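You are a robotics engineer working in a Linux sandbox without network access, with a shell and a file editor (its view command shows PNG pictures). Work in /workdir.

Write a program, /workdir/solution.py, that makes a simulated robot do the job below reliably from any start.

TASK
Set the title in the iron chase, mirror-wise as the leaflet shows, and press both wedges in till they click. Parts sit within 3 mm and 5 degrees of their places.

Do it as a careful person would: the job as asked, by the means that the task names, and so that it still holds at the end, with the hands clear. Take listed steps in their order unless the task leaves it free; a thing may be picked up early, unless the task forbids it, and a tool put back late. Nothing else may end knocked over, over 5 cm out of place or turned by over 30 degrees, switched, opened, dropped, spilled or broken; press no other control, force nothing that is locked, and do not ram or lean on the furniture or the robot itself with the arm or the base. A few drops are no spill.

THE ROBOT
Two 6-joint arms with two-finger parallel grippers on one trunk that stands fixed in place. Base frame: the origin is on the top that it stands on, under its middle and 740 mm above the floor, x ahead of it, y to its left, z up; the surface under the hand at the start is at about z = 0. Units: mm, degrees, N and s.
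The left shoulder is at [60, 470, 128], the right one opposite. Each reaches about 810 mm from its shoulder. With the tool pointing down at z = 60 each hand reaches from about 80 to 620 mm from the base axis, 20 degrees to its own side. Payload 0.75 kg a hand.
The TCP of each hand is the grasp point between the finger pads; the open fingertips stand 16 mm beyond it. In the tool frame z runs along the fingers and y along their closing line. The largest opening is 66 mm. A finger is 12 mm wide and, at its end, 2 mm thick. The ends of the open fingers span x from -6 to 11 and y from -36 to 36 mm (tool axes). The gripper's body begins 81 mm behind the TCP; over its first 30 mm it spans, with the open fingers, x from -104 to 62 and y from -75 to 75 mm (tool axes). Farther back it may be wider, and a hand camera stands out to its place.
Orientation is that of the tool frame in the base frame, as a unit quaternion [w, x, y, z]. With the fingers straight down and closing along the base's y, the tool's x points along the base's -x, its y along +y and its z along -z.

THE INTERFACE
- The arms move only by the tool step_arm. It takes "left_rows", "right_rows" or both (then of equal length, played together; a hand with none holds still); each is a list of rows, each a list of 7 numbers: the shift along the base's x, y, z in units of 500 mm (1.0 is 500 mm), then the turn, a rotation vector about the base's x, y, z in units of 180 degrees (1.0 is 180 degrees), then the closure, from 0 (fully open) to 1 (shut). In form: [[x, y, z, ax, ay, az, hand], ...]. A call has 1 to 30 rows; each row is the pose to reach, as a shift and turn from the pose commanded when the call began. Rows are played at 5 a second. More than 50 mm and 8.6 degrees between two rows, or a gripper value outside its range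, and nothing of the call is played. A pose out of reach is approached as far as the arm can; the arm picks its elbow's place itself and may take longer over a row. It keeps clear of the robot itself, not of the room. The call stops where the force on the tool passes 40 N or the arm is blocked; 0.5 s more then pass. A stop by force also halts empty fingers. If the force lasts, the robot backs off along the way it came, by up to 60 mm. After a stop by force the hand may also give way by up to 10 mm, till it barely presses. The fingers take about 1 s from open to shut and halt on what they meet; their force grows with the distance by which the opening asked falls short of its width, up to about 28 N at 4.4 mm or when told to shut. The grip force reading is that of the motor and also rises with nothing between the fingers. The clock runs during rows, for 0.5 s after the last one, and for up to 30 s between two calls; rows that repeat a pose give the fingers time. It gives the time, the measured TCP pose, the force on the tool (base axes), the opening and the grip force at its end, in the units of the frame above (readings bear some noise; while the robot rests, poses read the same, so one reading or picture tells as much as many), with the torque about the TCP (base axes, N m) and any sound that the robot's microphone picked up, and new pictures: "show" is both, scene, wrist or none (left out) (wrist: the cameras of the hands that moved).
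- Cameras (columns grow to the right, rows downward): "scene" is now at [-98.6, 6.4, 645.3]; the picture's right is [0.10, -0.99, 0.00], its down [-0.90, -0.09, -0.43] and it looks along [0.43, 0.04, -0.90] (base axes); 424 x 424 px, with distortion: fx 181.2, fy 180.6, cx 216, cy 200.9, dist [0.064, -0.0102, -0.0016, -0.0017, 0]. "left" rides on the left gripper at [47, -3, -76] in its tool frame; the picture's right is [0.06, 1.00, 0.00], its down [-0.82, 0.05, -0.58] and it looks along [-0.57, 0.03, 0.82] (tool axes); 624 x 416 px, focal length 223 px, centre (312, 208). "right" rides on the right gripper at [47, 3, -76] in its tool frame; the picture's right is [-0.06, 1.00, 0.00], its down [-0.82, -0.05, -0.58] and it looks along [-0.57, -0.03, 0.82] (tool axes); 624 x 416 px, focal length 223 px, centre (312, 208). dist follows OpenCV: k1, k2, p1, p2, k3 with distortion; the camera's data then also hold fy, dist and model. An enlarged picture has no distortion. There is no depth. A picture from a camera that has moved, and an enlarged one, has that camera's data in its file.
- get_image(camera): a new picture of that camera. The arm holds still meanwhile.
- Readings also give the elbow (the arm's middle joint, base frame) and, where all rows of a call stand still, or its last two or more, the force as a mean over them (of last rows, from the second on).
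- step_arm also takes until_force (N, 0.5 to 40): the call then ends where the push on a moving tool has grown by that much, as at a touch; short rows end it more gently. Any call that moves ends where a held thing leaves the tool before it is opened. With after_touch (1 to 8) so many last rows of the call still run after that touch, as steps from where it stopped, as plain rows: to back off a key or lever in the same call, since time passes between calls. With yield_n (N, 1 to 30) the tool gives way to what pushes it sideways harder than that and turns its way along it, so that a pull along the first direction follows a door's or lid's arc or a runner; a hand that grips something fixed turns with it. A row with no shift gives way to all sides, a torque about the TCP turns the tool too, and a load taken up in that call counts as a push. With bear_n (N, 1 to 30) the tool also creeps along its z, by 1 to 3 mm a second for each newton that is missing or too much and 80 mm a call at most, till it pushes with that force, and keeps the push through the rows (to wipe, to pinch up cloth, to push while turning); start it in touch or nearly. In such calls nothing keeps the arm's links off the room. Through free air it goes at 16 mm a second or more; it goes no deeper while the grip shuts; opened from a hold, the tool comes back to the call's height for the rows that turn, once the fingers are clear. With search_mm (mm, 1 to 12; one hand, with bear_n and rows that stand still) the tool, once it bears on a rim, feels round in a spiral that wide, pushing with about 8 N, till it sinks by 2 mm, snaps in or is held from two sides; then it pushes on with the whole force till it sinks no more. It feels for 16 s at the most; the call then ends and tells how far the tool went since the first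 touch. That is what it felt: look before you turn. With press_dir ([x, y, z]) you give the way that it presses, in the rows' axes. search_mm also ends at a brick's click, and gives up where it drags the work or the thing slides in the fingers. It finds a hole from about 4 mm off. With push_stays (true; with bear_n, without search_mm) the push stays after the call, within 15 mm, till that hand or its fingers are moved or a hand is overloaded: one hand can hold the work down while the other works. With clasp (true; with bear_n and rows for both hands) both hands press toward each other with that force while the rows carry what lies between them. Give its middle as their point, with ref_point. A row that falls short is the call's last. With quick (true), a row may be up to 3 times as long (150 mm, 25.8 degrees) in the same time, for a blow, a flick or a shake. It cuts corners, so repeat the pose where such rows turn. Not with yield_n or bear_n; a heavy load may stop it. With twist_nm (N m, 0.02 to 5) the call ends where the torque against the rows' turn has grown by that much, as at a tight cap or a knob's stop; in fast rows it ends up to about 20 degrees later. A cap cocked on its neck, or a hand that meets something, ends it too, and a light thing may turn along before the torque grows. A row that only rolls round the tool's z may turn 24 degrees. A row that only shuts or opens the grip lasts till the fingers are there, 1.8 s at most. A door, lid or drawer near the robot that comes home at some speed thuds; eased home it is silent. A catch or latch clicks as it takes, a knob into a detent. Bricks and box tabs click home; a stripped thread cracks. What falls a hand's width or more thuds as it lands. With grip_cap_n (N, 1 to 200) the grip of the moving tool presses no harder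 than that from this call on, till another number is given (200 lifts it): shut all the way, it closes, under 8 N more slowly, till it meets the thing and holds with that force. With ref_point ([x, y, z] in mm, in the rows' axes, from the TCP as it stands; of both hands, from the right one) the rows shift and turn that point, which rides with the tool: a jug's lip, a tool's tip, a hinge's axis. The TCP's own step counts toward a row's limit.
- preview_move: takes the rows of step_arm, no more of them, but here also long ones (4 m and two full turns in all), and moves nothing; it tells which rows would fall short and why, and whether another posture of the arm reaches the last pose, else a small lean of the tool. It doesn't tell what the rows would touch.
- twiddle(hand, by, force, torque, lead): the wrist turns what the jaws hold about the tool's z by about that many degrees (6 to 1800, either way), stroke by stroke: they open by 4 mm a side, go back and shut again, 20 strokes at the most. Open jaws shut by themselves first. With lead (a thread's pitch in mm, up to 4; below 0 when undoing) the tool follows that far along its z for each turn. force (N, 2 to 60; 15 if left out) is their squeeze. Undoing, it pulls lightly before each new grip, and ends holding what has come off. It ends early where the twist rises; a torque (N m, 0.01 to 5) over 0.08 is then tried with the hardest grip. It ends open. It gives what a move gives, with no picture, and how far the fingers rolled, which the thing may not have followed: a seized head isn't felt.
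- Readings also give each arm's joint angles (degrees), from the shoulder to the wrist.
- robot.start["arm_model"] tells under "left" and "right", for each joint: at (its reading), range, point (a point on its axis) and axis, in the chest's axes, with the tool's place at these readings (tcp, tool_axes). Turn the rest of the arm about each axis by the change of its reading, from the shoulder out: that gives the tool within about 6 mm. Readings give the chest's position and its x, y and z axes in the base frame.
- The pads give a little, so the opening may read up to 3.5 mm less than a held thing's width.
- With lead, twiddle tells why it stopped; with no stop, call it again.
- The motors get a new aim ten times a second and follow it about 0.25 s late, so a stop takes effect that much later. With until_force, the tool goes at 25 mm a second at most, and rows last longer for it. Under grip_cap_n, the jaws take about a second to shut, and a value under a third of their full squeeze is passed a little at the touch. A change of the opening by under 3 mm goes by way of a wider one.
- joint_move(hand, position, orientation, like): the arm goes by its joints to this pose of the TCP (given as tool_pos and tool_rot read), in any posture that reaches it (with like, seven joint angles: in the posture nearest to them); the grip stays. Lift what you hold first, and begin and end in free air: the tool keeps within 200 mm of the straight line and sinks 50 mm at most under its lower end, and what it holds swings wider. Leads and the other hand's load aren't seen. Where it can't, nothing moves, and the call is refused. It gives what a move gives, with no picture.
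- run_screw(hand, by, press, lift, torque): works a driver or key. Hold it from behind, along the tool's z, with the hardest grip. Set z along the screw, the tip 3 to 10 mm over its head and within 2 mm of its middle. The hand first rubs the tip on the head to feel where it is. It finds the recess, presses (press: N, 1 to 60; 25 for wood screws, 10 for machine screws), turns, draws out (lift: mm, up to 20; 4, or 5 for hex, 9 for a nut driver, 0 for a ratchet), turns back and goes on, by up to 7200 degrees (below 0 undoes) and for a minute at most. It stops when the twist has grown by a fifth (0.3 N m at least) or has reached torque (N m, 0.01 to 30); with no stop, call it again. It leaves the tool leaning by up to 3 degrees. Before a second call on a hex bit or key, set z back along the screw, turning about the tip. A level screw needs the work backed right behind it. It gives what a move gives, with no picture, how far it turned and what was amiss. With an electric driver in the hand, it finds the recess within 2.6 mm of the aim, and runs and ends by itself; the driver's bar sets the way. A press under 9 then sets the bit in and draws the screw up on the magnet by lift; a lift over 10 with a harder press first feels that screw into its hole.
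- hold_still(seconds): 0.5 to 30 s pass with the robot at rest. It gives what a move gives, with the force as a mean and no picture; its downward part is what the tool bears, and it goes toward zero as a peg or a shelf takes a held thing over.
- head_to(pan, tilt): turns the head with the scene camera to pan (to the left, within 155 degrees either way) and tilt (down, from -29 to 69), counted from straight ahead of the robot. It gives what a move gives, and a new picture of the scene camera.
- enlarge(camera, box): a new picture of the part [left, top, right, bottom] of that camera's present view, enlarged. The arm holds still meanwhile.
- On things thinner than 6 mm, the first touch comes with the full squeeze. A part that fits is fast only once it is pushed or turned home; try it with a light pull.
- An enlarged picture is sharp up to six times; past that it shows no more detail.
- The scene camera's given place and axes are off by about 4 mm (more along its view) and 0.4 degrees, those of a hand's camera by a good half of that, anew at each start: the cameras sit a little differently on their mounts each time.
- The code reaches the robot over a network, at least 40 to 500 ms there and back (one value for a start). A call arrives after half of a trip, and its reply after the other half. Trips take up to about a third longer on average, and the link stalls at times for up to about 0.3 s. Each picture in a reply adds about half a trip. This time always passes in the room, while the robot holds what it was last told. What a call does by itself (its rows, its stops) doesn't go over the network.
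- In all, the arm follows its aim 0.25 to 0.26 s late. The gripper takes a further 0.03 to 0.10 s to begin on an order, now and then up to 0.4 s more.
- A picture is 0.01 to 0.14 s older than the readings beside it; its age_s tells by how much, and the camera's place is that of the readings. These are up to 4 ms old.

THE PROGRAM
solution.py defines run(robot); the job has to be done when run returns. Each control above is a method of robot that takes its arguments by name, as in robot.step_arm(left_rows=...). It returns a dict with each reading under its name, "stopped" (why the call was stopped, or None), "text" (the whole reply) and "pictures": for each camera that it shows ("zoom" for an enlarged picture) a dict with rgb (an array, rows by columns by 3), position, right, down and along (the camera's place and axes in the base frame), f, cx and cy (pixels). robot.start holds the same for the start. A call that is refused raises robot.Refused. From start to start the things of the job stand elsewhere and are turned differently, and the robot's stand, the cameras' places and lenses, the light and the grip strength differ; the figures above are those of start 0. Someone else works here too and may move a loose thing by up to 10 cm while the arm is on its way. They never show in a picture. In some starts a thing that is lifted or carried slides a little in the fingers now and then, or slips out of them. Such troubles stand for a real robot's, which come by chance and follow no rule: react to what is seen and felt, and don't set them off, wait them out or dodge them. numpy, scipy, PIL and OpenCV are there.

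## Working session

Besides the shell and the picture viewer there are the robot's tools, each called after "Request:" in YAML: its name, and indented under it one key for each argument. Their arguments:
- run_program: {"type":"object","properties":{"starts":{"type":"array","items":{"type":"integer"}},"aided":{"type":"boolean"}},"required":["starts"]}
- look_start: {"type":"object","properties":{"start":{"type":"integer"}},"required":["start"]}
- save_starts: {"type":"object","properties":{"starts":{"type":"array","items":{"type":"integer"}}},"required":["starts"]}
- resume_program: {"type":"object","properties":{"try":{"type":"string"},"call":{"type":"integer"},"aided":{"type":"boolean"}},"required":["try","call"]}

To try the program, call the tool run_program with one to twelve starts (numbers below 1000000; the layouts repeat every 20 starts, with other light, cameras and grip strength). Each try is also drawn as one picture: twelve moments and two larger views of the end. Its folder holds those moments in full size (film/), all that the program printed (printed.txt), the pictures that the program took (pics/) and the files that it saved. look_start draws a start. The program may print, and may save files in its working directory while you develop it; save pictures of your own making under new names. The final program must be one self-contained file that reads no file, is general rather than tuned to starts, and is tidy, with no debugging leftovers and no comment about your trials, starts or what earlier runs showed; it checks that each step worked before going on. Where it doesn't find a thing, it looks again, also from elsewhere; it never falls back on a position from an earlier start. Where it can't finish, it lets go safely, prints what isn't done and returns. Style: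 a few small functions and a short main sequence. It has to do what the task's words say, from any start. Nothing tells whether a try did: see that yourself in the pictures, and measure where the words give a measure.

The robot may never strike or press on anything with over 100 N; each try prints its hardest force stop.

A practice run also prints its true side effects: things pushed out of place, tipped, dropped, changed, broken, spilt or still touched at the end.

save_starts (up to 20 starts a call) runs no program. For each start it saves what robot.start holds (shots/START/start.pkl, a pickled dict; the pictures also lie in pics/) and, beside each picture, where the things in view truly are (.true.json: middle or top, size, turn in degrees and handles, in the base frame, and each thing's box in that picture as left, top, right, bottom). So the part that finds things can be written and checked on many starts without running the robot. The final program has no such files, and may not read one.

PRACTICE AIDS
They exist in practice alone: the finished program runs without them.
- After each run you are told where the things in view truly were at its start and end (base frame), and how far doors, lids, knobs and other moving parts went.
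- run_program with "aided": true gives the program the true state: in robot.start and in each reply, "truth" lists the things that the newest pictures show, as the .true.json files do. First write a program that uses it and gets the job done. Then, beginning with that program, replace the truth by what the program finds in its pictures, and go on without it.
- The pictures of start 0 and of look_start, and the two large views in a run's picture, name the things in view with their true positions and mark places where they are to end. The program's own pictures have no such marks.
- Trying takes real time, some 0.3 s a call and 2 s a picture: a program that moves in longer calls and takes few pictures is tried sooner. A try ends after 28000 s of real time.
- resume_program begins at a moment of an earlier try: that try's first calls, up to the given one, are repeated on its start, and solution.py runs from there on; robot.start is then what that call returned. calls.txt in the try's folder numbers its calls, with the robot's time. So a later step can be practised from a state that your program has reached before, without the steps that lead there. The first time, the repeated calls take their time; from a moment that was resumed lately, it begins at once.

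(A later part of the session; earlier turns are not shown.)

```bash
cd /workdir; cat src/p3*.py src/p4*.py
```

```text
# ---------------------------------------------------------------------------------------------
# Finding things with the scene camera

BENCH_X, BENCH_Y = np.arange(-40.0, 620), np.arange(-420.0, 520)
LEAFLET_SLOPE = 2.45
Found = namedtuple("Found", "kind pose score")


def bench_view(robot):
    """Six enlarged pictures, joined into one that looks straight down at one pixel to the mm."""
    wide = robot.head_to(pan=0, tilt=60)["pictures"]["scene"]
    grid = np.stack(np.meshgrid(BENCH_X, BENCH_Y, [0.0], indexing="ij"), -1)[:, :, 0]
    tone, weight = 0, 1e-6
    for v in (-0.13, 0.22):
        for u in (-0.52, -0.1, 0.32):
            box = (np.array([u, v, u, v]) + (-0.25, -0.25, 0.25, 0.25)) * wide["f"] + (wide["cx"], wide["cy"]) * 2
            tile = robot.enlarge(camera="scene", box=[round(b) for b in box])["pictures"]["zoom"]
            view = View(tones(tile["rgb"]), tile, camera_pose(tile))
            uv = view.project(grid)
            share = np.minimum(uv, len(view.tone) - 1 - uv).min(-1, keepdims=True).clip(0, 40)
            tone, weight = tone + share * view.at(uv), weight + share
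    eye = view.eye
    lens = dict(f=eye[2], cx=eye[1] - BENCH_Y[0] + 0.5, cy=eye[0] - BENCH_X[0] + 0.5)
    return View(np.float32(tone / weight), lens, pose(eye, np.column_stack([Y, X, -Z])))


def warm(tone):
    """1 where the tone is that of brass, wood or a wedge, 0 on the mat."""
    return np.clip((tone @ WARMTH - 0.08) / 0.14, 0, 1).astype(np.float32)


def foreign(tone):
    """1 where the tone is not that of the mat."""
    return np.clip((np.hypot(tone[..., 1], 0.5 * tone[..., 2]) - 0.05) / 0.06, 0, 1).astype(np.float32)


def turned_grid(reach, pitch, yaw):
    """A square grid's points, in the axes of a thing that is turned by yaw."""
    ticks = np.arange(-reach, reach + 1, pitch)
    return np.stack(np.meshgrid(ticks, ticks, indexing="ij"), -1) @ turn(Z * yaw)[:2, :2]


def contrast(inside, around):
    return (inside / inside.sum() - around / around.sum()).astype(np.float32)


def peak_of(scores):
    return scores.max(), np.array(np.unravel_index(scores.argmax(), scores.shape))


def find_chase(view):
    """The chase's pose: a slab of its size on the mat, with two red marks at one end."""
    xs, ys = np.arange(-100.0, 640, 3), np.arange(-440.0, 520, 3)
    tone = view.plan(pose(Z * CHASE[2]), xs, ys)
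    slab, red = foreign(tone), np.clip((tone[..., 1] - 0.5 * tone[..., 2] - 0.3) / 0.4, 0, 1)
    best = (-1, None)
    for yaw in range(0, 360, 4):
        local = turned_grid(120, 3, yaw)
        beyond = (np.abs(local) - CHASE[:2] / 2).max(-1)
        off_mark = np.min([(np.abs(local - (np.mean(MARK_X), row)) - (4, 8)).max(-1) for row in CHANNELS], 0)
        scores = cv2.matchTemplate(slab, contrast(beyond < 0, (beyond > 6) & (beyond < 18)), cv2.TM_CCORR)
        scores += 0.5 * cv2.matchTemplate(red, contrast(off_mark < 1, (off_mark > 3) & (off_mark < 6)), cv2.TM_CCORR)
        score, (i, j) = peak_of(scores)
        if score > best[0]:
            best = (score, flat(xs[i] + 120, ys[j] + 120, 0, yaw))
    fit = fit_edges(view, chase_edges, best[1], np.diag([2.5, 2.5, 0.5, 0.1, 0.1, 2]))
    if best[0] < 0.9:
        raise Trouble("the chase is not seen")
    return flat(*fit.pose[:2, 3], 0, yaw_of(fit.pose))


def match_outline(view, warmth, kind, spot):
    """The pose near spot in which a part's silhouette covers most warm pixels and leaves fewest."""
    best = Found(kind, None, -1)
    middle = view.project(spot)
    patch = cv2.getRectSubPix(warmth, (125, 125), tuple(middle))
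    for yaw in range(0, 180, 5):
        T = flat(*spot, yaw)
        outline = np.float32(view.project(moved(T, corners(kind.size))) - middle + 48)
        inside = cv2.fillConvexPoly(np.zeros((97, 97), np.uint8), np.int32(cv2.convexHull(outline) * 8), 1, shift=3)
        around = cv2.dilate(inside, np.ones((9, 9))) - inside
        score, at = peak_of(cv2.matchTemplate(patch, contrast(inside, around), cv2.TM_CCORR))
        if score > best.score:
            best = Found(kind, shifted(T, np.r_[at - 14, 0] * (1 - spot[2] / view.eye[2])), score)
    return best


@cache
def face_patterns(kind):
    """A type's face at many yaws: the yaws, which pixels are face, and the glyph's pattern on them."""
    picture = np.zeros((161, 161), np.float32)
    for stroke in GLYPHS[kind]:
        cv2.polylines(picture, [np.int32(np.rint(np.array(stroke) * 4 + 80))], False, 1, round(4 * STROKE))
    picture = cv2.GaussianBlur(picture, (0, 0), 2.5)
    yaws = np.arange(0, 360 // len(kind.turns), 4)
    local = np.float32([turned_grid(20, 1, yaw).reshape(-1, 2) for yaw in yaws])
    face = np.float32((np.abs(local) < np.array(kind.size[:2]) / 2 - 1).all(-1))
    glyph = cv2.remap(picture, local * 4 + 80, None, cv2.INTER_LINEAR) * face
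    return yaws, face, unit(glyph - face * (glyph.sum(1) / face.sum(1))[:, None])


def match_glyph(view, kind, spot, reach=10):
    """The pose near spot in which a type's face correlates best with the picture."""
    yaws, face, glyph = face_patterns(kind)
    ticks = np.arange(-20.0 - reach, 21 + reach)
    light = view.plan(pose(spot + Z * (kind.size[2] / 2 + 0.8 * RELIEF)), ticks, ticks)[..., 0]
    patches = sliding_window_view(light, (41, 41)).reshape(-1, 41 * 41)
    spread = patches ** 2 @ face.T - (patches @ face.T) ** 2 / face.sum(1)
    score, (at, yaw) = peak_of(patches @ glyph.T / np.sqrt(spread.clip(1)))
    shift = np.array(divmod(at, 2 * reach + 1)) - reach
    return Found(kind, flat(*spot + np.r_[shift, 0], yaws[yaw]), score)


def colour_of(tone):
    """The colour of a patch of warm pixels."""
    _, redness, yellowness = np.median(tone, 0)
    if redness > 0.5:
        return "red" if redness - 0.5 * yellowness > 0.8 else "orange"
    return "yellow" if yellowness > 0.8 else "wood"


def find_parts(view, chase, wanted):
    """The likeliest parts on the mat outside the chase; wanted counts them by kind."""
    warmth = warm(view.tone)
    blob = cv2.GaussianBlur(warmth, (0, 0), 7) - cv2.GaussianBlur(foreign(view.tone), (0, 0), 24)
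    found = []
    for i, j in np.argwhere((blob > 0.25) & (blob == maximum_filter(blob, 21))):
        spot = np.array([BENCH_X[i], BENCH_Y[j], 0])
        spot += (view.eye - spot) * 11 / view.eye[2]
        near = np.s_[max(i - 7, 0):i + 8, max(j - 7, 0):j + 8]
        if (np.abs(moved(inv(chase), spot)) < CHASE / 2 + 5)[:2].all() or warmth[near].mean() < 0.5:
            continue
        colour = colour_of(view.tone[near][warmth[near] > 0.5])
        for kind in wanted:
            spot[2] = kind.size[2] / 2
            if kind in GLYPHS:
                found.append(match_glyph(view, kind, spot))
            elif kind.colour == colour:
                found.append(match_outline(view, warmth, kind, spot))
    parts = []
    for kind, T, score in sorted(found, key=lambda part: -part.score):
        apart = all(np.linalg.norm(gap(T, other.pose)[:2]) > 17 for other in parts)
        if score > 0.75 and apart and sum(other.kind == kind for other in parts) < wanted[kind]:
            parts.append(Part(kind, T))
    return parts


def slots(step):
    """The poses, in the chase's frame, in which a step's part looks right."""
    return [flat(step.x, step.y, FLOOR + step.kind.size[2] / 2, yaw) for yaw in step.kind.turns]


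def find_set(view, chase, step):
    """A step's part, posed in the chase's frame, if it is seen in its slot."""
    kind, slot = step.kind, slots(step)[0]
    if kind in GLYPHS:
        found = match_glyph(view, kind, (chase @ slot)[:3, 3], reach=6)
        there = inv(chase) @ found.pose
        right = found.score > 0.75 and any((np.abs(gap(there, T)) < (4.5, 3, 1, 1, 1, 8)).all() for T in slots(step))
        return Part(kind, there) if right else None
    xs, ys = (np.arange(4 - side / 2, side / 2 - 3) for side in kind.size[:2])
    top = view.plan(chase @ shifted(slot, Z * kind.size[2] / 2), xs, ys).reshape(-1, 3)
    return Part(kind, slot) if warm(top).mean() > 0.9 and colour_of(top) == kind.colour else None


def outline_on_bench(points):
    return np.int32(cv2.convexHull(np.float32(points[:, 1::-1] - (BENCH_Y[0], BENCH_X[0]))))


def standing_heights(view, boxes):
    """How high things may stand on each mm of the bench, the (pose, size) boxes left out.
    Wide things at the back are the wall and the leaflets that lean on it. Any other thing is as
    high as the mat is hidden behind it, and tall only near its front."""
    hidden = np.uint8(cv2.blur(foreign(view.tone), (5, 5)) > 0.6)
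    for T, size in boxes:
        outline = view.project(moved(T, corners(np.add(size, (8, 8, 4)))))
        cv2.fillConvexPoly(hidden, np.int32(cv2.convexHull(np.float32(outline))), 0)
    shadow = View(hidden, view.lens, view.camera)
    above, below = ([shadow.plan(pose(Z * z), BENCH_X, BENCH_Y) for z in levels] for levels in (range(0, 200, 5), range(-45, 0, 5)))
    heights = np.minimum(5.0 * np.minimum.accumulate(above).sum(0), 95 - 55 * np.min(below, 0))
    heights[:, :45] = 95 * (heights[:, :45] > 0)            # what these hide is off the map
    back = cv2.morphologyEx(np.min(above, 0) * (BENCH_X > 250)[:, None], cv2.MORPH_OPEN, np.ones((1, 71)))
    foot = np.where(back.any(0), back.argmax(0), len(back))
    wall = int(np.percentile(foot, 85))
    heights[np.arange(len(back))[:, None] > minimum_filter(foot, 31) - 4] = 0
    flank = maximum_filter(foot, 9) - minimum_filter(foot, 9) > 7
    foot = grey_opening(np.where(flank, wall, foot), 45)
    heights = heights.clip(min=LEAFLET_SLOPE * (np.arange(len(back))[:, None] - minimum_filter(foot, 21) + 2))
    heights[wall:] = 400
    return heights


# ---------------------------------------------------------------------------------------------
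# An arm: soft joints with friction, readings that are off, and a camera that tells by how much

JOINTS = [0, 1, 3, 4, 5, 6]
JOINT_DOUBT = np.array([0.7, 1, 1, 2, 2.5, 4])              # how far a joint may be from its reading
SAG = np.array([0, 0.14, 0.11, 0, 0, 0])                    # a command must lead its joint by this times its lever,
FRICTION = np.array([0.17, 0.7, 0.45, 0.15, 0.1, 0.28])     # and this much more the way that it moves
WIDEST, FINGERTIP = 66.0, np.array([2.5, 0, 16])
HAND_VIEW = [84, 0, 540, 304]                               # the fingers and what lies below them
SIDE_ROOM = {"left": 60, "right": 200}                      # for the upper arm: a wall stands at the left


def swing(q):
    """How far the top of the upper arm leans out to the robot's side at these joint angles."""
    return -300 * np.sin(np.radians(q[:2])).prod()


class Arm:
    def __init__(self, robot, side):
        self.robot, self.side = robot, side
        model, chest = robot.start["arm_model"][side], np.array(robot.start["chest position"])
        self.at, self.limits = np.array(model["at"])[JOINTS], np.array(model["range"])[JOINTS]
        self.axes, self.pivots = unit(np.array(model["axis"])[JOINTS]), np.array(model["point"])[JOINTS] + chest
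        self.home = pose(model["tcp"] + chest, Rotation.from_matrix(np.transpose(model["tool_axes"])).as_matrix())
        self.trim, self.looked_from = np.zeros(6), np.zeros(3)
        self.error, self.doubt = np.zeros(6), 1.0           # true minus read joints; share of JOINT_DOUBT
        self.closure, self.load = 0.0, None                 # load: the held Part, posed in the tool's frame
        self.heard = ""
        self.read(robot.start)
        self.command = self.forward(self.q)[0]
        self.camera = self.camera_mount(robot.start["pictures"][side])

    def camera_mount(self, picture):
        """The camera's pose in the tool's frame, corrected by where it sees the fingers."""
        view = View(tones(picture["rgb"]), picture, inv(self.tool) @ camera_pose(picture))
        fit = fit_edges(view, partial(finger_edges, self.opening), np.eye(4), np.diag([2.5, 2.5, 2.5, 0.2, 0.2, 0.2]))
        return inv(fit.pose) @ view.camera if fit.support > 0.6 else view.camera

    def forward(self, q):
        """The tool's pose at joint angles q, and its twist for a degree of each joint."""
        T, axes, pivots = np.eye(4), [], []
        for rotation, axis, pivot in zip(turn(self.axes * (q - self.at)[:, None]), self.axes, self.pivots):
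            axes.append(T[:3, :3] @ axis)
            pivots.append(moved(T, pivot))
            T = T @ pose(pivot - rotation @ pivot, rotation)
        T = T @ self.home
        return T, np.hstack([np.radians(np.cross(axes, T[:3, 3] - pivots)), axes])

    def joints(self, goal, q=None):
        """The joint angles for a tool pose, found from q on; None if it is out of reach."""
        fresh, q = q is None, self.at if q is None else q
        for _ in range(20):
            T, twists = self.forward(q)
            step = np.linalg.solve(twists.T, gap(T, goal))
            q = q + step / max(1, np.abs(step[:5]).max() / 25)
            if np.abs(step).max() < 0.05:
                return wrap(q) if fresh else q
        return None

    def reaches(self, q):
        """Whether these joint angles keep away from the joints' ends, a straight elbow and the wall."""
        return (q is not None and (np.abs(q - self.limits.mean(1)) < np.ptp(self.limits, axis=1) / 2 - 9).all()
                and q[2] > 28 and swing(q) < SIDE_ROOM[self.side] - 15)

    def read(self, reply):
        w, *xyz = reply[self.side + "_tool_rot"]
        reading = pose(reply[self.side + "_tool_pos"], Rotation.from_quat([*xyz, w]).as_matrix())
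        q = np.array(reply[self.side + "_joint angles"])[JOINTS]
        finer = self.joints(reading, q)
        self.q, self.opening = q if finer is None else finer, reply[self.side + "_grip_width"]
        self.heard += str(reply.get("heard") or "")

    @property
    def tool(self):
        """Where the tool truly is, as far as known."""
        return self.forward(self.q + self.error)[0]

    def lead(self, q, way):
        """The command that brings the joints to rest at q when they come that way."""
        return q + SAG * self.forward(q)[1][:, 2] + self.trim + way * FRICTION

    def commands(self, path):
        """The commands that lead the tool along a path of poses against sag and friction, and
        the way that each joint moves last."""
        q, way, commands = self.q, np.zeros(6), []
        for T in path:
            goal = self.joints(T, q + self.error)
            if goal is None:
                raise Trouble("a pose is out of reach")
            step = goal - self.error - q
            way, q = np.where(np.abs(step) > 0.04, (np.sign(step), q + step), (way, q))
            commands.append(self.lead(q, way))
        return commands, way

    def rows(self, poses):
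        rows, last = [], np.zeros(3)
        for T in poses:
            shift, spin = gap(self.command, T).reshape(2, 3)
            last = min(spin, spin - 360 * unit(spin), key=lambda way: np.linalg.norm(way - last))
            rows.append([*shift / 500, *last / 180, self.closure])
        return {self.side + "_rows": rows}

    def objection(self, path):
        """Why the robot would not play this path, or None."""
        try:
            commands = self.commands(path)[0]
        except Trouble as trouble:
            return str(trouble)
        if max(map(swing, commands)) > max(SIDE_ROOM[self.side], swing(self.q) + 5):
            return "the upper arm would swing out"
        poses = [self.forward(q)[0] for q in commands[::-(len(commands) // 30 + 1)][::-1]]
        text = self.robot.preview_move(**self.rows(poses))["text"]
        return text if "fall short" in text else None

    def play(self, poses, **options):
        poses = [T for a, b in zip([self.command] + poses, poses) for T in line(a, b, 48, 8.3)]
        for first in range(0, len(poses), 20):
            reply = self.robot.step_arm(**self.rows(poses[first:first + 20]), **options)
            self.command = poses[:first + 20][-1]
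            self.read(reply)
            if reply["stopped"]:
                self.anchor()
                raise Trouble(f"the {self.side} arm was stopped")
        return reply

    def follow(self, path, touching=False):
        """Move along a path. In free air, learn the sag from where the joints stop."""
        if self.objection(path):
            raise Trouble(f"the {self.side} arm can't go there")
        (commands, way), before = self.commands(path), self.q
        self.play([self.forward(q)[0] for q in commands + commands[-1:]])
        if not touching:
            share = min(0.25 + np.abs(self.q - before)[1:3].max() / 50, 0.7)
            self.trim += share * np.abs(way) * (commands[-1] - self.lead(self.q, way)).clip(-0.8, 0.8)

    def go(self, goal, step=10.0, touching=False):
        self.follow(line(self.tool, goal, step, step / 4), touching)

    def is_at(self, goal, slack):
        """Whether the tool is within slack mm of a pose, and about as near in degrees."""
        return (np.abs(gap(self.tool, goal)) < slack * np.array([1, 1, 1.5, 1, 1, 0.8])).all()

    def settle(self, goal, slack):
        for _ in range(4):
            if not self.is_at(goal, slack):
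                self.go(goal)

    def grip(self, opening):
        self.closure = float(np.clip(1 - opening / WIDEST, 0, 1))
        self.play([self.command] * 2)

    def anchor(self):
        """Make the command known again, after a stop or at the start, by giving it in full."""
        self.command = self.forward(self.lead(self.q, 0))[0]
        *xyz, w = Rotation.from_matrix(self.command[:3, :3]).as_quat()
        self.read(self.robot.joint_move(hand=self.side, position=list(self.command[:3, 3]), orientation=[w, *xyz]))

    def look(self):
        picture = self.robot.enlarge(camera=self.side, box=HAND_VIEW)["pictures"]["zoom"]
        return View(tones(picture["rgb"]), picture, self.tool @ self.camera, self.tool, self.opening)

    def locate(self, view, edges, start, boxes, first):
        """Fit a thing on the bench in the hand's view, which also tells the joints' errors. Gives
        its pose, or None. first: whether the last look was at something else."""
        way = np.linalg.norm(view.tool[:3, 3] - self.looked_from)
        doubt = JOINT_DOUBT * (self.doubt if first else 0.1 + way / 600)
        twists = -self.forward(self.q + self.error)[1] * doubt[:, None]
        twists[:, :3] += np.cross(np.radians(twists[:, 3:]), start[:3, 3] - view.tool[:3, 3])
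        own = np.diag([3, 3, 1, 0.2, 0.2, 2.5] if first else [0.6, 0.6, 0.4, 0.1, 0.1, 0.4])
        fit = fit_edges(view, edges, start, np.vstack([twists, own]), boxes)
        if fit.support < 0.55 or first and fit.doubt.max() > 1.5:
            return None
        self.error += fit.used[:6] * doubt
        self.doubt, self.looked_from = max(0.35, 0.7 * self.doubt), view.tool[:3, 3]
        found = self.tool @ inv(view.tool) @ fit.pose
        view.tool, view.camera = self.tool, self.tool @ self.camera
        return found

    def check_load(self, view):
        """Measure how the held part sits in the fingers now; False if it is not seen."""
        kind, held = self.load
        for doubts, enough in (([1, 0.6, 1, 0.4, 2, 0.4], 0.7), ([5, 1, 5, 1, 10, 8], 0.8), ([1, 0.6, 1, 0.4, 2, 0.4], 0.55)):
            freedom = np.diag(doubts).reshape(6, 2, 3) @ view.tool[:3, :3].T
            fit = fit_edges(view, partial(part_edges, kind), view.tool @ held, freedom.reshape(6, 6))
            if fit.support > enough:
                self.load = Part(kind, inv(view.tool) @ fit.pose)
                return True
        return False
```

```bash
cd /workdir; cat src/p5*.py
```

```text
# ---------------------------------------------------------------------------------------------
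# The bench, and ways across it

HOVER = 45.0                                                # over a part, to look and to carry
MAST, MAST_RADIUS = (-15, 0), 28
MARGINS = (8, 5, 2)                                         # round standing things: as wide as can be had


def hand_points(opening):
    """Points on the outside of the fingers, the gripper's body and the wrist, in the tool's frame."""
    fingers = [(2.5 + x * wide, side * (opening / 2 + thick * out), z) for x in (-1, 1) for side in (-1, 1) for out in (0, 1)
               for z, wide, thick in ((16, 7, 2), (10, 8, 4), (3, 9, 7), (-10, 12, 12), (-24, 17, 17), (-42, 24, 24), (-54, 27, 26))]
    rail = product((-24, 0, 24), np.linspace(-75, 75, 13), (-72, -100))
    camera = product((38, 52, 66), (-15, 0, 15), (-73, -95))
    housing = product(np.linspace(-104, -30, 6), (-24, 0, 24), (-98, -140))
    wrist = product((-33, 33), (-33, 33), (-140, -180, -230))
    return np.array([*fingers, *rail, *camera, *housing, *wrist])


def grown(heights, margin):
    return cv2.dilate(np.float32(heights), cv2.getStructuringElement(cv2.MORPH_ELLIPSE, (2 * margin + 1,) * 2))


class Bench:
    """Where the chase and the parts are, and what stands around them."""

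    def __init__(self, view, clicked):
        self.chase = find_chase(view)
        self.set = {step: part for step in STEPS if (part := find_set(view, self.chase, step))}
        self.loose = find_parts(view, self.chase, Counter(step.kind for step in STEPS if step not in self.set))
        for step in set(self.set) - clicked:
            if step.kind in WEDGES:
                self.loose.append(Part(step.kind, self.chase @ self.set.pop(step).pose))
        self.standing, self.margin = standing_heights(view, self.boxes()), MARGINS[0]
        self.standing[np.hypot(*np.meshgrid(BENCH_Y - MAST[1], BENCH_X - MAST[0])) < MAST_RADIUS] = 400

    def set_boxes(self):
        return [(self.chase @ part.pose, part.kind.size) for part in self.set.values()]

    def boxes(self, without=None):
        loose = [(part.pose, part.kind.size) for part in self.loose if part is not without]
        return [(self.chase @ pose(Z * CHASE[2] / 2), CHASE)] + self.set_boxes() + loose

    def heights(self, without=None):
        """How high things stand on each mm of the bench."""
        heights = grown(self.standing, self.margin)
        for T, size in self.boxes(without):
            points = moved(T, corners(np.add(size, (5, 5, 2 * RELIEF))))
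            inside = cv2.fillConvexPoly(np.zeros(heights.shape, np.uint8), outline_on_bench(points), 1) > 0
            heights[inside] = heights[inside].clip(min=points[:, 2].max())
        return heights


def clearance(heights, points):
    """How far the lowest of the points lies above what stands under it."""
    i, j = np.rint(points[:, :2] - (BENCH_X[0], BENCH_Y[0])).astype(int).clip(0, np.array(heights.shape) - 1).T
    return (points[:, 2] - heights[i, j]).min()


def ways(arm, start, goal, levels=(0, 25, 50, 80, 120), middles=(None, 230, 290, 170, 340)):
    """Paths between two tool poses: low before high, straight before round by the bench's middle."""
    end = arm.joints(goal)
    if end is None:
        return
    spin = (end - arm.q - arm.error)[[0, 5]] @ arm.axes[[0, 5], 2]
    for level, *xs in sorted(product(levels, middles, middles), key=lambda way: way[0] + 60 * (way[1] != way[2])):
        z = min(start[2, 3], goal[2, 3]) + level
        first, last = (shifted(T, Z * max(z - T[2, 3], 0)) for T in (start, goal))
        out, back = (T if x is None else shifted(T, X * (x - T[0, 3])) for T, x in zip((first, last), xs))
        legs = ((start, first, 0), (first, out, 0), (out, back, spin), (back, last, 0), (last, goal, 0))
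        yield [T for a, b, turning in legs if turning or not np.allclose(a, b) for T in line(a, b, spin=turning) + [b]]


def travel(arm, bench, goal):
    """Take the hand and its load to a pose by a clear way, which keeps wider off things in between."""
    start, points, near = arm.tool, hand_points(arm.opening), bench.heights()
    far = grown(near, 14)
    if arm.load:
        points = np.vstack([points, moved(arm.load.pose, corners(arm.load.kind.size))])
    needed = min(12, *(clearance(near, moved(T, points)) - 3 for T in (start, goal)))

    def clear(T):
        between = min(np.linalg.norm((T - end)[:2, 3]) for end in (start, goal)) > 30
        return clearance(far if between else near, moved(T, points)) >= needed

    for path in ways(arm, start, goal):
        if all(clear(T) for a, b in zip([start] + path, path) for T in line(a, b, 10, 3)) and not arm.objection(path):
            return arm.follow(path)
    raise Trouble(f"no clear way for the {arm.side} arm")


# ---------------------------------------------------------------------------------------------
# Choosing a grip

TIP_HEIGHT = 11.5                                           # fingertips over a part's foot
Grip = namedtuple("Grip", "arm kind yaw lean")              # the hand's yaw and lean on an upright part


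def hold_of(grip):
    """The tool's pose in the part's frame."""
    height = TIP_HEIGHT + 0.1 * abs(grip.lean) - grip.kind.size[2] / 2
    return pose(Z * height, turn(Z * grip.yaw) @ turn(Y * grip.lean) @ DOWN) @ pose(-FINGERTIP - X * 0.1 * grip.lean)


def skew_of(grip):
    return abs((grip.yaw + 45) % 90 - 45)


def width_of(grip):
    return grip.kind.size[1 - round(grip.yaw / 90) % 2]


def opening_for(grip):
    return width_of(grip) + 13 + 0.4 * skew_of(grip)


def oddness(grip):
    return abs(grip.lean) + skew_of(grip)


def strain(grip, at):
    """A cost for holding a part there: an odd grip, a long reach, a wrist far round."""
    q = grip.arm.joints(at @ hold_of(grip))
    return oddness(grip) + max(55 - q[2], 0) / 3 + max(abs(q[5]) - 120, 0) / 10


def has_room(arm, heights, tool, opening):
    """Whether the arm reaches a pose from above, and the things around leave the hand room."""
    return (opening <= WIDEST and clearance(heights, moved(tool, hand_points(opening))) > 2
            and all(arm.reaches(arm.joints(shifted(tool, Z * lift))) for lift in (0, HOVER + 10)))


def can_hold(grip, heights, at):
    return has_room(grip.arm, heights, at @ hold_of(grip), opening_for(grip))


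def may_hold(grip, at):
    """Whether the robot's own body leaves the hand room at a part there; the other arm will make way."""
    tool = shifted(at @ hold_of(grip), -5 * unit(at[:3, 3]))
    paths = ways(grip.arm, grip.arm.tool, shifted(tool, Z * HOVER), [0], [230, 320])
    return any(not why or "other arm" in why for why in (grip.arm.objection(path + [tool]) for path in paths))


def free_spots(heights, kind):
    """Upright poses on the open bench, roomy ones near its middle first."""
    room = cv2.distanceTransform(np.uint8(heights == 0), cv2.DIST_L2, 5)
    spots = {(x, y): room[int(x - BENCH_X[0]), int(y - BENCH_Y[0])] for x in range(120, 380, 20) for y in range(-200, 201, 20)}
    for x, y in sorted(spots, key=lambda spot: np.hypot(spot[0] - 200, spot[1]) / 8 - min(spots[spot], 50)):
        if spots[x, y] > max(kind.size) / 2 + 14:
            yield from (flat(x, y, kind.size[2] / 2, yaw) for yaw in range(0, 360, 45))


def plan(arms, bench, part, step, failed):
    """How to move a part: (grip, slot, None), or (grip, None, spot) where it has to be put down
    on a spot from which another grip takes it to its slot. failed counts grips that went wrong."""
    heights, standing = bench.heights(without=part), grown(bench.standing, bench.margin)
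    square = [Grip(*way) for way in product(arms, [part.kind], (0, 90, 180, 270), (0, 12, -12, 24, -24))]
    takes = {grip: strain(grip, part.pose) + 10 * failed[grip] for grip in square if can_hold(grip, heights, part.pose)}
    sets = [(strain(grip, bench.chase @ slot), grip, slot) for grip, slot in product(square, slots(step))
            if abs((slot @ hold_of(grip))[1, 1]) > 0.9 and can_hold(grip, standing, bench.chase @ slot)]
    for cost, grip, slot in sorted(sets, key=lambda way: way[0] + takes.get(way[1], 0)):
        if cost + takes.get(grip, 99) < 55 and may_hold(grip, part.pose) and may_hold(grip, bench.chase @ slot):
            return grip, slot, None
    sets.sort(key=lambda way: way[0] + 10 * failed[way[1]])
    second = next((grip for _, grip, slot in sets if may_hold(grip, bench.chase @ slot)), None)
    every = [Grip(*way) for way in product(arms, [part.kind], range(0, 360, 5), range(-36, 37, 6))]
    for first in sorted(every, key=lambda grip: takes.get(grip, 10 + oddness(grip) + 10 * failed[grip])):
        if second and can_hold(first, heights, part.pose) and may_hold(first, part.pose):
            for spot in free_spots(heights, part.kind):
                if all(can_hold(grip, heights, spot) and strain(grip, spot) < oddness(grip) + 5 for grip in (first, second)):
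                    if may_hold(first, spot) and may_hold(second, spot):
                        return first, None, spot
    return None


def choose(arms, bench, step, failed):
    """A part for a step and the plan for it, with the widest margin that allows one."""
    parts = [part for part in reversed(bench.loose) if part.kind == step.kind]
    if not parts:
        raise Trouble(f"the {step.kind.name} is not seen")
    for bench.margin, part in product(MARGINS, parts):
        if way := plan(arms, bench, part, step, failed):
            return part, *way
    raise Trouble(f"no way to bring the {step.kind.name} to its place")
```

```bash
cd /workdir; cat src/p6*.py; cat dev/hooks.py
```

```text
# ---------------------------------------------------------------------------------------------
# The steps

def park_pose(arm):
    return pose((270, np.sign(arm.pivots[0, 1]) * 440, 240), DOWN)


def park(arm, bench):
    if not arm.is_at(park_pose(arm), 20):
        travel(arm, bench, park_pose(arm))


def see_part(arm, bench, part, first):
    """Where a loose part is, by the hand's camera."""
    found = arm.locate(arm.look(), partial(part_edges, part.kind), part.pose, bench.boxes(), first)
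    if found is None:
        raise Trouble(f"the {part.kind.name} is not where it was")
    return Part(part.kind, flat(*found[:3, 3], yaw_of(found)))


def see_load(arm, view):
    if not arm.check_load(view):
        raise Trouble(f"the {arm.load.kind.name} is not seen in the fingers")


def see_chase(arm, bench, first):
    """Measure the chase by the hand's camera; at the first look, the part in the fingers too."""
    view, boxes = arm.look(), bench.set_boxes()
    if arm.load:
        if first:
            see_load(arm, view)
        boxes.append((view.tool @ arm.load.pose, arm.load.kind.size))
    start = flat(*bench.chase[:2, 3], 0, yaw_of(bench.chase)) if first else bench.chase
    found = arm.locate(view, chase_edges, start, boxes, first)
    if found is None:
        raise Trouble("the chase is not where it was")
    bench.chase = found
    return view


def pick(bench, part, grip):
    arm, hold = grip.arm, hold_of(grip)
    arm.grip(opening_for(grip))
    travel(arm, bench, shifted(part.pose @ hold, Z * HOVER))
    bench.loose = [other for other in bench.loose if other is not part]
    part = see_part(arm, bench, part, first=True)
    arm.settle(shifted(part.pose @ hold, Z * 22), slack=2)
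    arm.go(part.pose @ hold)
    part = see_part(arm, bench, part, first=False)
    arm.settle(part.pose @ hold, slack=1.3)
    arm.grip(0)
    if not width_of(grip) - 4 < arm.opening < opening_for(grip) - 8:
        raise Trouble(f"the fingers missed the {part.kind.name}")
    held = inv(arm.tool) @ part.pose
    arm.load = Part(part.kind, nudged(held, gap(held, inv(hold)) * (0, 1, 0, 1, 0, 1)))
    arm.go(shifted(part.pose @ hold, Z * HOVER))
    see_load(arm, arm.look())


def let_go(arm):
    """Open the fingers a little and rise; gives the part that was held, where it now stands."""
    part = Part(arm.load.kind, arm.tool @ arm.load.pose)
    arm.grip(arm.opening + 9)
    arm.load = None
    arm.go(shifted(arm.tool, Z * 35))
    return part


def put_down(arm, bench, spot):
    travel(arm, bench, shifted(spot, Z * HOVER) @ inv(arm.load.pose))
    arm.check_load(arm.look())
    arm.go(shifted(spot, -Z * 5) @ inv(arm.load.pose), touching=True)
    kind, T = let_go(arm)
    bench.loose.append(Part(kind, flat(*T[:2, 3], spot[2, 3], yaw_of(T))))


def has_clicked(arm):
    """Whether a wedge was heard to snap home, and not to pop out again."""
    return arm.heard.rfind("snap") > arm.heard.rfind("pop")


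def press(arm, aim):
    """Press the held wedge down, harder and harder, till it clicks."""
    for depth in (8, 12, 16, 20):
        if not has_clicked(arm):
            arm.go(aim(0, -depth), step=3, touching=True)
            if has_clicked(arm):
                arm.go(aim(0, -5), step=5, touching=True)
    return has_clicked(arm)


def lookout(arm, bench, slot):
    """A tool pose over the chase, on the way to a slot, from which the camera sees much of the chase."""
    facing, heights = np.sign((slot @ inv(arm.load.pose))[0, 0]), bench.heights()
    for share in (1, 0.7, 0.4, 0):
        aside = share * facing * max(40 - facing * slot[0, 3], 0)
        tool = bench.chase @ shifted(slot, (aside, 0, HOVER)) @ inv(arm.load.pose)
        if arm.reaches(arm.joints(tool)) and clearance(heights, moved(tool, hand_points(arm.opening))) > 15:
            break
    return tool


def insert(arm, bench, step, slot):
    """Lower the held part past its neighbour, line it up just over the channel, and set it in."""
    def aim(aside, up):
        return bench.chase @ shifted(slot, (aside, 0, up)) @ inv(arm.load.pose)

    arm.heard = ""
    for attempt in range(6):
        if attempt % 2 == 0:
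            travel(arm, bench, lookout(arm, bench, slot))
            see_chase(arm, bench, first=True)
            arm.settle(aim(4, 33), slack=2)
            arm.go(aim(4, 15), step=6)
            see_chase(arm, bench, first=False)
        arm.settle(aim(0.4 * attempt, 15), slack=1)
        arm.go(aim(0.4 * attempt, -3 - attempt), step=4, touching=True)
        see_chase(arm, bench, first=False)
        height = gap(aim(0, 0), arm.tool)[2]
        if height < 8 and press(arm, aim) if step.kind in WEDGES else height < 6.5:
            kind, T = let_go(arm)
            bench.set[step] = Part(kind, inv(bench.chase) @ T)
            return
        arm.go(aim(2, 15 if attempt % 2 == 0 else HOVER), step=6)
    raise Trouble(f"the {step.kind.name} does not go into its channel")


def set_part(arms, bench, step, failed):
    """Bring a step's part into its slot, by way of a spot on the bench if need be. Gives the arm
    that set it."""
    for _ in range(3):
        part, grip, slot, spot = choose(arms, bench, step, failed)
        for other in arms:
            if other is not grip.arm:
                park(other, bench)
        failed[grip] += 1
        pick(bench, part, grip)
        if spot is None:
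            insert(grip.arm, bench, step, slot)
        else:
            put_down(grip.arm, bench, spot)
        failed[grip] -= 1
        if step in bench.set:
            return grip.arm
    raise Trouble(f"the {step.kind.name} can't be turned the right way")


def clear_hand(arm, bench):
    """Rise, put down what is still held, and go to the side."""
    if arm.load is None or arm.opening < 5:
        arm.load = None
        arm.grip(arm.opening + 9)
    if arm.tool[2, 3] < 60:
        arm.go(shifted(arm.tool, Z * (75 - arm.tool[2, 3])))
    if arm.load:
        heights, held = bench.heights(), inv(arm.load.pose)
        spot = next(spot for spot in free_spots(heights, arm.load.kind) if has_room(arm, heights, spot @ held, arm.opening + 9))
        put_down(arm, bench, spot)
    park(arm, bench)


def run(robot):
    arms = [Arm(robot, side) for side in ("left", "right")]
    for arm in arms:
        arm.anchor()
        arm.follow(line(arm.tool, park_pose(arm)))
    failed, clicked = Counter(), set()
    for _ in range(8):
        bench = Bench(bench_view(robot), clicked)
        todo = [step for step in STEPS if step not in bench.set]
        if not todo:
            print("The title is set, and both wedges have clicked.")
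            return
        try:
            for step in todo:
                if has_clicked(set_part(arms, bench, step, failed)):
                    clicked.add(step)
        except (Trouble, robot.Refused) as trouble:
            print("Looking again:", trouble)
        for arm in arms:
            clear_hand(arm, bench)
    print("Not done:", ", ".join(step.kind.name for step in todo))


# ---- development hooks (not part of the final program) ----
import pickle as _pk, time as _tm, traceback as _tb
np.set_printoptions(precision=1, suppress=True, linewidth=220)
_LOG = open("log.txt", "w"); _S = dict(n=0, t=0, pic=None, truth=None, surveys=0)
def _log(*a): print("%6.1f" % _S["t"], *a, file=_LOG, flush=True)
_print = print
def print(*a, **k):
    if "file" in k: return _print(*a, **k)
    _log("PRINT", *a); _print(*[str(x)[:160] for x in a])
class _Spy:
    def __init__(s, r): s._r = r; s.start = r.start; s.Refused = r.Refused; s.calls = 0; s.tiles = []
    def __getattr__(s, name):
        def call(**k):
            r = getattr(s._r, name)(**k); s.calls += name != "preview_move"
            _S["t"] = r.get("t", _S["t"]); _S["calls"] = s.calls
            if r.get("truth"): _S["truth"] = r["truth"]
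            extra = {a: b for a, b in r.items() if not a.startswith(("left_", "right_", "chest", "head")) and "joints allow" not in a and "of its own" not in a and a not in ("t", "text", "pictures", "truth", "stopped")}
            if name != "preview_move" and (extra or r["stopped"]): _log("REPLY", name, r["stopped"], extra)
            if name == "preview_move" and "short" in r["text"]: _log("preview", r["text"][:130])
            if name == "head_to": s.tiles = []; s.wide = r["pictures"]["scene"]
            if name == "enlarge":
                if not _S.get("keys"): _S["keys"] = 1; _log("enlarge keys", list(r))
                _S["pic"] = r["pictures"]["zoom"]
                if k["camera"] == "scene":
                    s.tiles.append(_S["pic"])
                    if len(s.tiles) == 6:
                        _pk.dump(dict(tiles=s.tiles, wide=s.wide), open("survey%d.pkl" % _S["surveys"], "wb")); _S["surveys"] += 1
            return r
        return call
_fit = fit_edges
def fit_edges(view, edges, start, freedom, boxes=()):
    f = _fit(view, edges, start, freedom, boxes)
    if getattr(edges, 'func', None) is finger_edges: _log('fingers', f.support, f.pose[:3, 3])
    if view.tool is not None:
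        kind = getattr(edges, "args", [None])[0]; _S["n"] += 1
        _log("  fit", _S["n"], kind.name if kind else "chase", "held" if len(freedom) == 6 else "", "sup %.2f" % f.support, "doubt", f.doubt, "chg", gap(start, f.pose))
        _pk.dump(dict(jpg=cv2.imencode(".jpg", _S["pic"]["rgb"], [1, 95])[1], lens={a: _S["pic"][a] for a in ("f", "cx", "cy")}, camera=view.camera, tool=view.tool, opening=view.opening,
                      kind=kind and kind.name, start=start, freedom=freedom, boxes=list(boxes), pose=f.pose, support=f.support), open("fit%03d.pkl" % _S["n"], "wb"))
    return f
_follow = Arm.follow; _MOVES = []
def _follow2(self, path, touching=False, **k):
    q0 = self.q; cm, way = self.commands(path)
    r = _follow(self, path, touching, **k)
    _MOVES.append(dict(side=self.side, q0=q0, q=self.q, cmd=cm[-1], way=way, touch=touching, n=len(path), lever=self.forward(self.q)[1][:, 2], load=self.load and self.load.kind.name)); _pk.dump(_MOVES, open("moves.pkl", "wb"))
    _log("  move", self.side, "n", len(path), "to", path[-1][:3, 3], "miss", gap(path[-1], self.tool), "touch" if touching else "", "trim", self.trim[1:3].round(2).tolist(), "w", self.opening)
    return r
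Arm.follow = _follow2
def _wrap(name, show):
    f = globals()[name]
    def g(*a, **k):
        t = _tm.process_time(); r = f(*a, **k); _log(name.upper(), "call", _S.get("calls"), "cpu %.1f" % (_tm.process_time() - t), show(r, *a)); return r
    globals()[name] = g
_wrap("choose", lambda r, *a: (r[1].kind.name, r[1].arm.side, r[1].yaw, r[1].lean, "margin", a[1].margin, r[0].pose[:2, 3], "direct" if r[3] is None else r[3][:2, 3]))
_wrap("pick", lambda r, b, p, g: ("held", gap(inv(hold_of(g)), g.arm.load.pose), "err", g.arm.error))
_wrap("insert", lambda r, arm, b, step, slot: ("off slot", gap(slot, b.set[step].pose), "err", arm.error))
def _true(name, near=None):
    c = [t for t in _S["truth"] or [] if t["name"] == name]
    if near is not None: c.sort(key=lambda t: np.linalg.norm(np.array(t["centre"]) - near))
    return c and flat(*c[0]["centre"], c[0].get("yaw", 0))
_NAME = {M: 'letter m type', U: 'letter u type', B: 'letter b type', L: 'letter l type', A: 'letter a type', ROSETTE: 'rosette type', SPACER: 'wooden spacer', RED: 'red wedge', ORANGE: 'orange wedge'}
def _seen(r, arm, bench, *a):
    if not arm.load: return ""
    T = arm.tool @ arm.load.pose; rel = inv(bench.chase) @ T
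    c, p = _true("iron chase"), _true(_NAME[arm.load.kind], T[:3, 3]); out = "est %s yaw %.1f" % (rel[:3, 3], yaw_of(rel))
    if len(c) and len(p): t = inv(c) @ p; out += " true %s yaw %.1f" % (t[:3, 3] + Z * (9 - 1.5 * (arm.load.kind in GLYPHS)), yaw_of(t))
    return out
_wrap("see_chase", _seen)
_run = run
def run(robot):
    spy = _Spy(robot)
    if robot.start.get("t", 1) > 0 or "arm_model" not in robot.start:
        _log("resumed", list(robot.start))
        spy.start = {**_pk.load(open("/workdir/shots/0/start.pkl", "rb")), **robot.start, **robot.hold_still(seconds=0.5)}
        spy.start["pictures"] = {c: robot.get_image(camera=c)["pictures"][c] for c in ("left", "right")}
    try: _run(spy)
    except Exception: _log(_tb.format_exc()); _print(_tb.format_exc()[-500:])
    if _S["truth"]:
        spy.head_to(pan=0, tilt=60); c = _true("iron chase"); bad = []; worst = 0
        for step, x in zip(STEPS, (-57.5, -29.9, -5.3, 17.3, 41.6, 64, -45.6, -8.1, 29.4, 64)):
            p = _true(_NAME[step.kind], moved(c, np.array([x, step.y, 10.]))) if len(c) else []
            if not len(p): bad.append(step.kind.name + " unseen"); continue
            t = inv(c) @ p; d = t[:3, 3] - (x, step.y, 10.5 if step.kind in GLYPHS else 9 if step.kind is SPACER else 10)
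            a = min(abs(wrap(yaw_of(t) - k)) for k in step.kind.turns); worst = max(worst, np.linalg.norm(d))
            if np.linalg.norm(d) > 3 or a > 5: bad.append(step.kind.name)
        print("VERDICT", bad or "ok, worst %.1f mm" % worst)
```

```bash
cd /workdir; cat dev/b1.py; echo ------; cat dev/b2.py; echo -----; cat dev/st.py; echo ----; cat dev/ed.py; cat dev/tr.sh; ls runs | tail -15; cat build.sh
```

```text
"""b1.py glob: refit logged fits; support and residual by class"""
from fv import *
from collections import defaultdict
fs=sorted(f for g in sys.argv[1:] for f in glob.glob(f'runs/{g}/fit*.pkl'))
R=defaultdict(list)
for f in fs:
    d=loadfit(f);v=d['view']
    r=fit_edges(v,d['edges'],d['start'],d['freedom'],d['boxes'])
    pr=edge_profiles(v,d['edges'],r.pose,np.eye(6)*.1,d['boxes'])
    if pr is None: continue
    wh,wo=edge_peaks(pr[1],pr[2]);w=wo/(1+(wh/3)**2);k=w.argmax(1);i=np.arange(len(k));res=np.abs(wh[i,k]).clip(0,3)
    c=('chase' if not d['k'] else 'type' if d['k'] in GLYPHS else d['k'].name)+(' held' if len(d['freedom'])==6 else '')
    R[c].append((r.support,res.mean(),*(gap(d['pose'],r.pose)),f))
for c,a in sorted(R.items()):
    b=np.array([x[:-1] for x in a]);worst=a[b[:,0].argmin()]
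    print('%-18s n %3d sup %.2f min %.2f (%s) res %.2f  dz %.2f dxy %.2f'%(c,len(a),b[:,0].mean(),b[:,0].min(),worst[-1][5:-4],b[:,1].mean(),np.median(b[:,4]),np.median(np.hypot(b[:,2],b[:,3]))))
------
"""b2.py glob: residual (mm, outward in the picture) by class of edge after a refit"""
from fv import *
from collections import defaultdict
fs=sorted(f for g in sys.argv[1:] for f in glob.glob(f'runs/{g}/fit*.pkl'))
R=defaultdict(list)
for f in fs:
    d=loadfit(f);v=d['view'];T=fit_edges(v,d['edges'],d['start'],d['freedom'],d['boxes']).pose if '-r' in sys.argv else d['pose']
    eye=moved(inv(T),v.eye);E=d['edges'](eye);E=E[v.sees(moved(T,E[:,:3]),d['boxes'])]
    pr=edge_profiles(v,lambda e:E,T,np.eye(6)*.1,())
    if pr is None: continue
    wh,wo=edge_peaks(pr[1],pr[2]);w=wo/(1+(wh/3)**2);k=w.argmax(1);i=np.arange(len(k));r,w=wh[i,k],wo[i,k]
    P3=moved(T,E[:,:3]);uv=v.project(P3);al=unit(v.project(P3+.1*E[:,3:6]@T[:3,:3].T)-uv);ac=al[:,::-1]*(1,-1)
    mm=moved(inv(v.camera),P3)[:,2]/v.lens['f'];G=defaultdict(list)
    for e,p,u,a,ri,wi,m in zip(E,P3,uv,ac,r,w,mm):
        ax=np.abs(e[3:6]).argmax()
        if d['k']:
            mid=e[:3].copy();mid[ax]=0
            cls='type' if d['k'] in GLYPHS else d['k'].name
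            key=(cls,'xyz'[ax],'top' if e[2]>8 and ax<2 else 'bot' if ax<2 else '', 'crease' if not e[6:9].any() else 'rim' if e[9]==1 else 'outl')
            out=mid
        else:
            o=np.zeros(3);o[1-ax]=1
            if abs(e[0])>86.5 or abs(e[1])>53: c=np.zeros(3);nm='outl'
            elif abs(e[0])>75: c=np.array([80.2,24 if e[1]>0 else -28.25,0]);nm='mark'
            else: c=np.array([0,24 if e[1]>0 else -28.25,0]);nm='chan'
            out=o*np.sign((e[:3]-c)@o)
            key=('chase',nm,'xy'[ax],int(round(e[2])),'near' if (eye-e[:3])@out>0 else 'far')
        sg=np.sign((v.project(p+.01*T[:3,:3]@out)-u)@a)
        G[key].append((ri*sg*m,wi))
    for key,a in G.items():
        if len(a)>3: R[key].append(np.median(a,0))
for key,a in sorted(R.items()):
    a=np.array(a);q=np.percentile(a[:,0],[15,50,85]);print(*key,'n',len(a),'%+.2f (%+.2f %+.2f) w %.2f'%(q[1],q[0],q[2],a[:,1].mean())) if len(a)>15 else 0
-----
"""st.py glob: insertion statistics"""
import glob,re,sys,numpy as np
from collections import defaultdict
np.set_printoptions(precision=1,suppress=True,linewidth=200)
A=defaultdict(list);E=defaultdict(list);odd=[]
for f in sorted(f for g in sys.argv[1:] for f in glob.glob(f'runs/{g}/log.txt')):
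    last=None
    for l in open(f):
        if 'CHOOSE' in l: kind=re.search(r"\('(.*?)'",l)[1];kind='type' if 'letter' in kind or 'ros' in kind else kind.split()[-1];n=0;tl=[];pre=None
        elif 'touch' in l and 'move' in l: last='touch'
        elif 'SEE_CHASE' in l and 'est' in l:
            e=np.array(re.search(r'est \[(.*?)\]',l)[1].split(),float);t=re.search(r'true \[(.*?)\]',l);t=np.array(t[1].split(),float) if t else e*np.nan
            z0={'type':18,'spacer':18,'wedge':19}[kind]
            if last=='touch': n+=1;tl.append('%.0f/%.0f'%(e[2]-z0,t[2]-z0));A[kind].append((e[2]-z0,t[2]-z0,n));E[kind,'down'].append(e-t)
            elif e[2]<40: E[kind,'near'].append(e-t)
            else: E[kind,'hover'].append(e-t)
            last=None
        elif 'INSERT' in l and n>1: odd.append(f[5:-8].replace('_start','-')+' '+kind+' '+' '.join(tl))
for k,a in A.items():
    a=np.array(a);s=np.abs(a[:,1])<1.7;print(k,len(a),'seated',s.sum(),'est height when seated',np.percentile(a[s,0],[0,10,50,90,100]),'not seated',a[~s,0])
for k,a in sorted(E.items()): a=np.array(a);a=a[np.abs(a).max(1)<15];print(*k,len(a),'mean',a.mean(0),'sd',a.std(0),'max',np.abs(a).max(0))
print(*odd,sep='; ')
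----
def sub(f,a,b,new):
    f='/workdir/'+f;s=open(f).read();i=s.index(a);j=s.index(b,i+1) if b else len(s);open(f,'w').write(s[:i]+new+s[j:])
def rep(f,a,b):
    f='/workdir/'+f;s=open(f).read();assert a in s,a;open(f,'w').write(s.replace(a,b))
#!/bin/bash
# tr.sh run pattern [n]: lines before each matching PRINT
for r in runs/$1; do echo "== $r"; grep -v preview $r/log.txt | sed -E 's/ +/ /g; s/trim \[[^]]*\]//; s/array//g; s/doubt \[[^]]*\]//' | grep -B${3:-2} "PRINT.*$2" | cut -c1-${4:-170}; done
019_start0
020_start0
021_start0
022_start0
022_start1
023_start1
023_start10
023_start2
023_start3
023_start4
023_start5
023_start6
023_start7
023_start8
023_start9
#!/bin/bash
cd /workdir
if [ "$1" = final ]; then cat src/p*.py > solution.py; else cat src/p*.py dev/hooks.py > solution.py; fi
python3 -m py_compile solution.py && wc -l solution.py
```

View /workdir/start0/pics/000_scene.png

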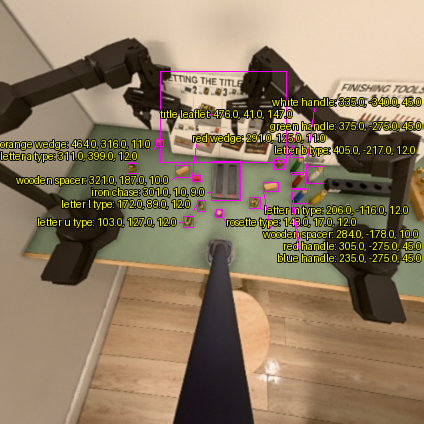

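```bash
cd /workdir; cat dev/fv.py | head -40; (cd /workdir; time PYTHONPATH=dev:. python3 dev/b1.py '023_start[1-5]' 2>&1 | tail -12)
```

```text
"""fv.py rundir n n n...: draw logged fits (refit with -r)"""
from lib import *
def loadfit(f):
    d=pickle.load(open(f,'rb'));d['rgb']=cv2.imdecode(d['jpg'],1)
    d['view']=View(tones(d['rgb']),d['lens'],d['camera'],d['tool'],d['opening'])
    k=[k for k in KINDS if k.name==d['kind']];d['k']=k[0] if k else None
    d['edges']=partial(part_edges,k[0]) if k else chase_edges
    return d
if __name__=='__main__':
    a=sys.argv[1:];re='-r' in a;raw='-n' in a;a=[x for x in a if x[0]!='-'];ims=[]
    for n in a[1:]:
        d=loadfit(f'runs/{a[0]}/fit{int(n):03d}.pkl');T=d['pose'];sup=d['support']
        if re: f=fit_edges(d['view'],d['edges'],d['start'],d['freedom'],d['boxes']);T=f.pose;sup=f.support;print(n,sup,f.doubt,gap(d['start'],T))
        im=((d['rgb']/255.)**.7*255).astype(np.uint8)
        if not raw: draw(im,d['view'],d['edges'],T,d['boxes'])
        cv2.putText(im,'%s %.2f'%(n,sup),(5,20),0,.6,(255,255,0),2);ims.append(im)
    mont(ims,2 if len(ims)<5 else 3,'pics/m.png',1 if len(ims)<5 else .8)
Traceback (most recent call last):
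  File "/workdir/dev/b1.py", line 2, in <module>
    from fv import *
  File "/workdir/dev/fv.py", line 2, in <module>
    from lib import *
  File "/workdir/dev/lib.py", line 5, in <module>
    for _f in sorted(glob.glob('/workdir/src/p*.py')): exec(compile(open(_f).read(),_f,'exec'))
                                                       ~~~~^^^^^^^^^^^^^^^^^^^^^^^^^^^^^^^^^^^^
  File "/workdir/src/p1_base.py", line 11, in <module>
    import cv2
ModuleNotFoundError: No module named 'cv2'
real	0m0.196s
user	0m0.164s
sys	0m0.021s
```

```bash
cd /workdir; time python3 dev/b1.py '023_start[1-5]' 2>&1 | tail -12
```

```text
chase              n 187 sup 0.86 min 0.58 (023_start5/fit008) res 0.84  dz -0.30 dxy 0.25
orange wedge       n  16 sup 0.92 min 0.53 (023_start4/fit076) res 0.52  dz 0.30 dxy 0.14
orange wedge held  n  22 sup 0.86 min 0.53 (023_start2/fit073) res 0.72  dz -0.02 dxy 0.12
red wedge          n  22 sup 0.97 min 0.83 (023_start3/fit037) res 0.51  dz -0.19 dxy 0.15
red wedge held     n  46 sup 0.81 min 0.40 (023_start3/fit042) res 0.67  dz -0.15 dxy 0.13
spacer             n  19 sup 0.93 min 0.58 (023_start3/fit066) res 0.46  dz 0.05 dxy 0.05
spacer held        n  31 sup 0.74 min 0.57 (023_start1/fit052) res 0.81  dz -0.01 dxy 0.08
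type               n  65 sup 0.93 min 0.03 (023_start1/fit017) res 0.47  dz -0.63 dxy 0.27
type held          n  65 sup 0.93 min 0.12 (023_start5/fit017) res 0.42  dz -0.19 dxy 0.12
real	1m30.432s
user	2m52.405s
sys	0m1.321s
```

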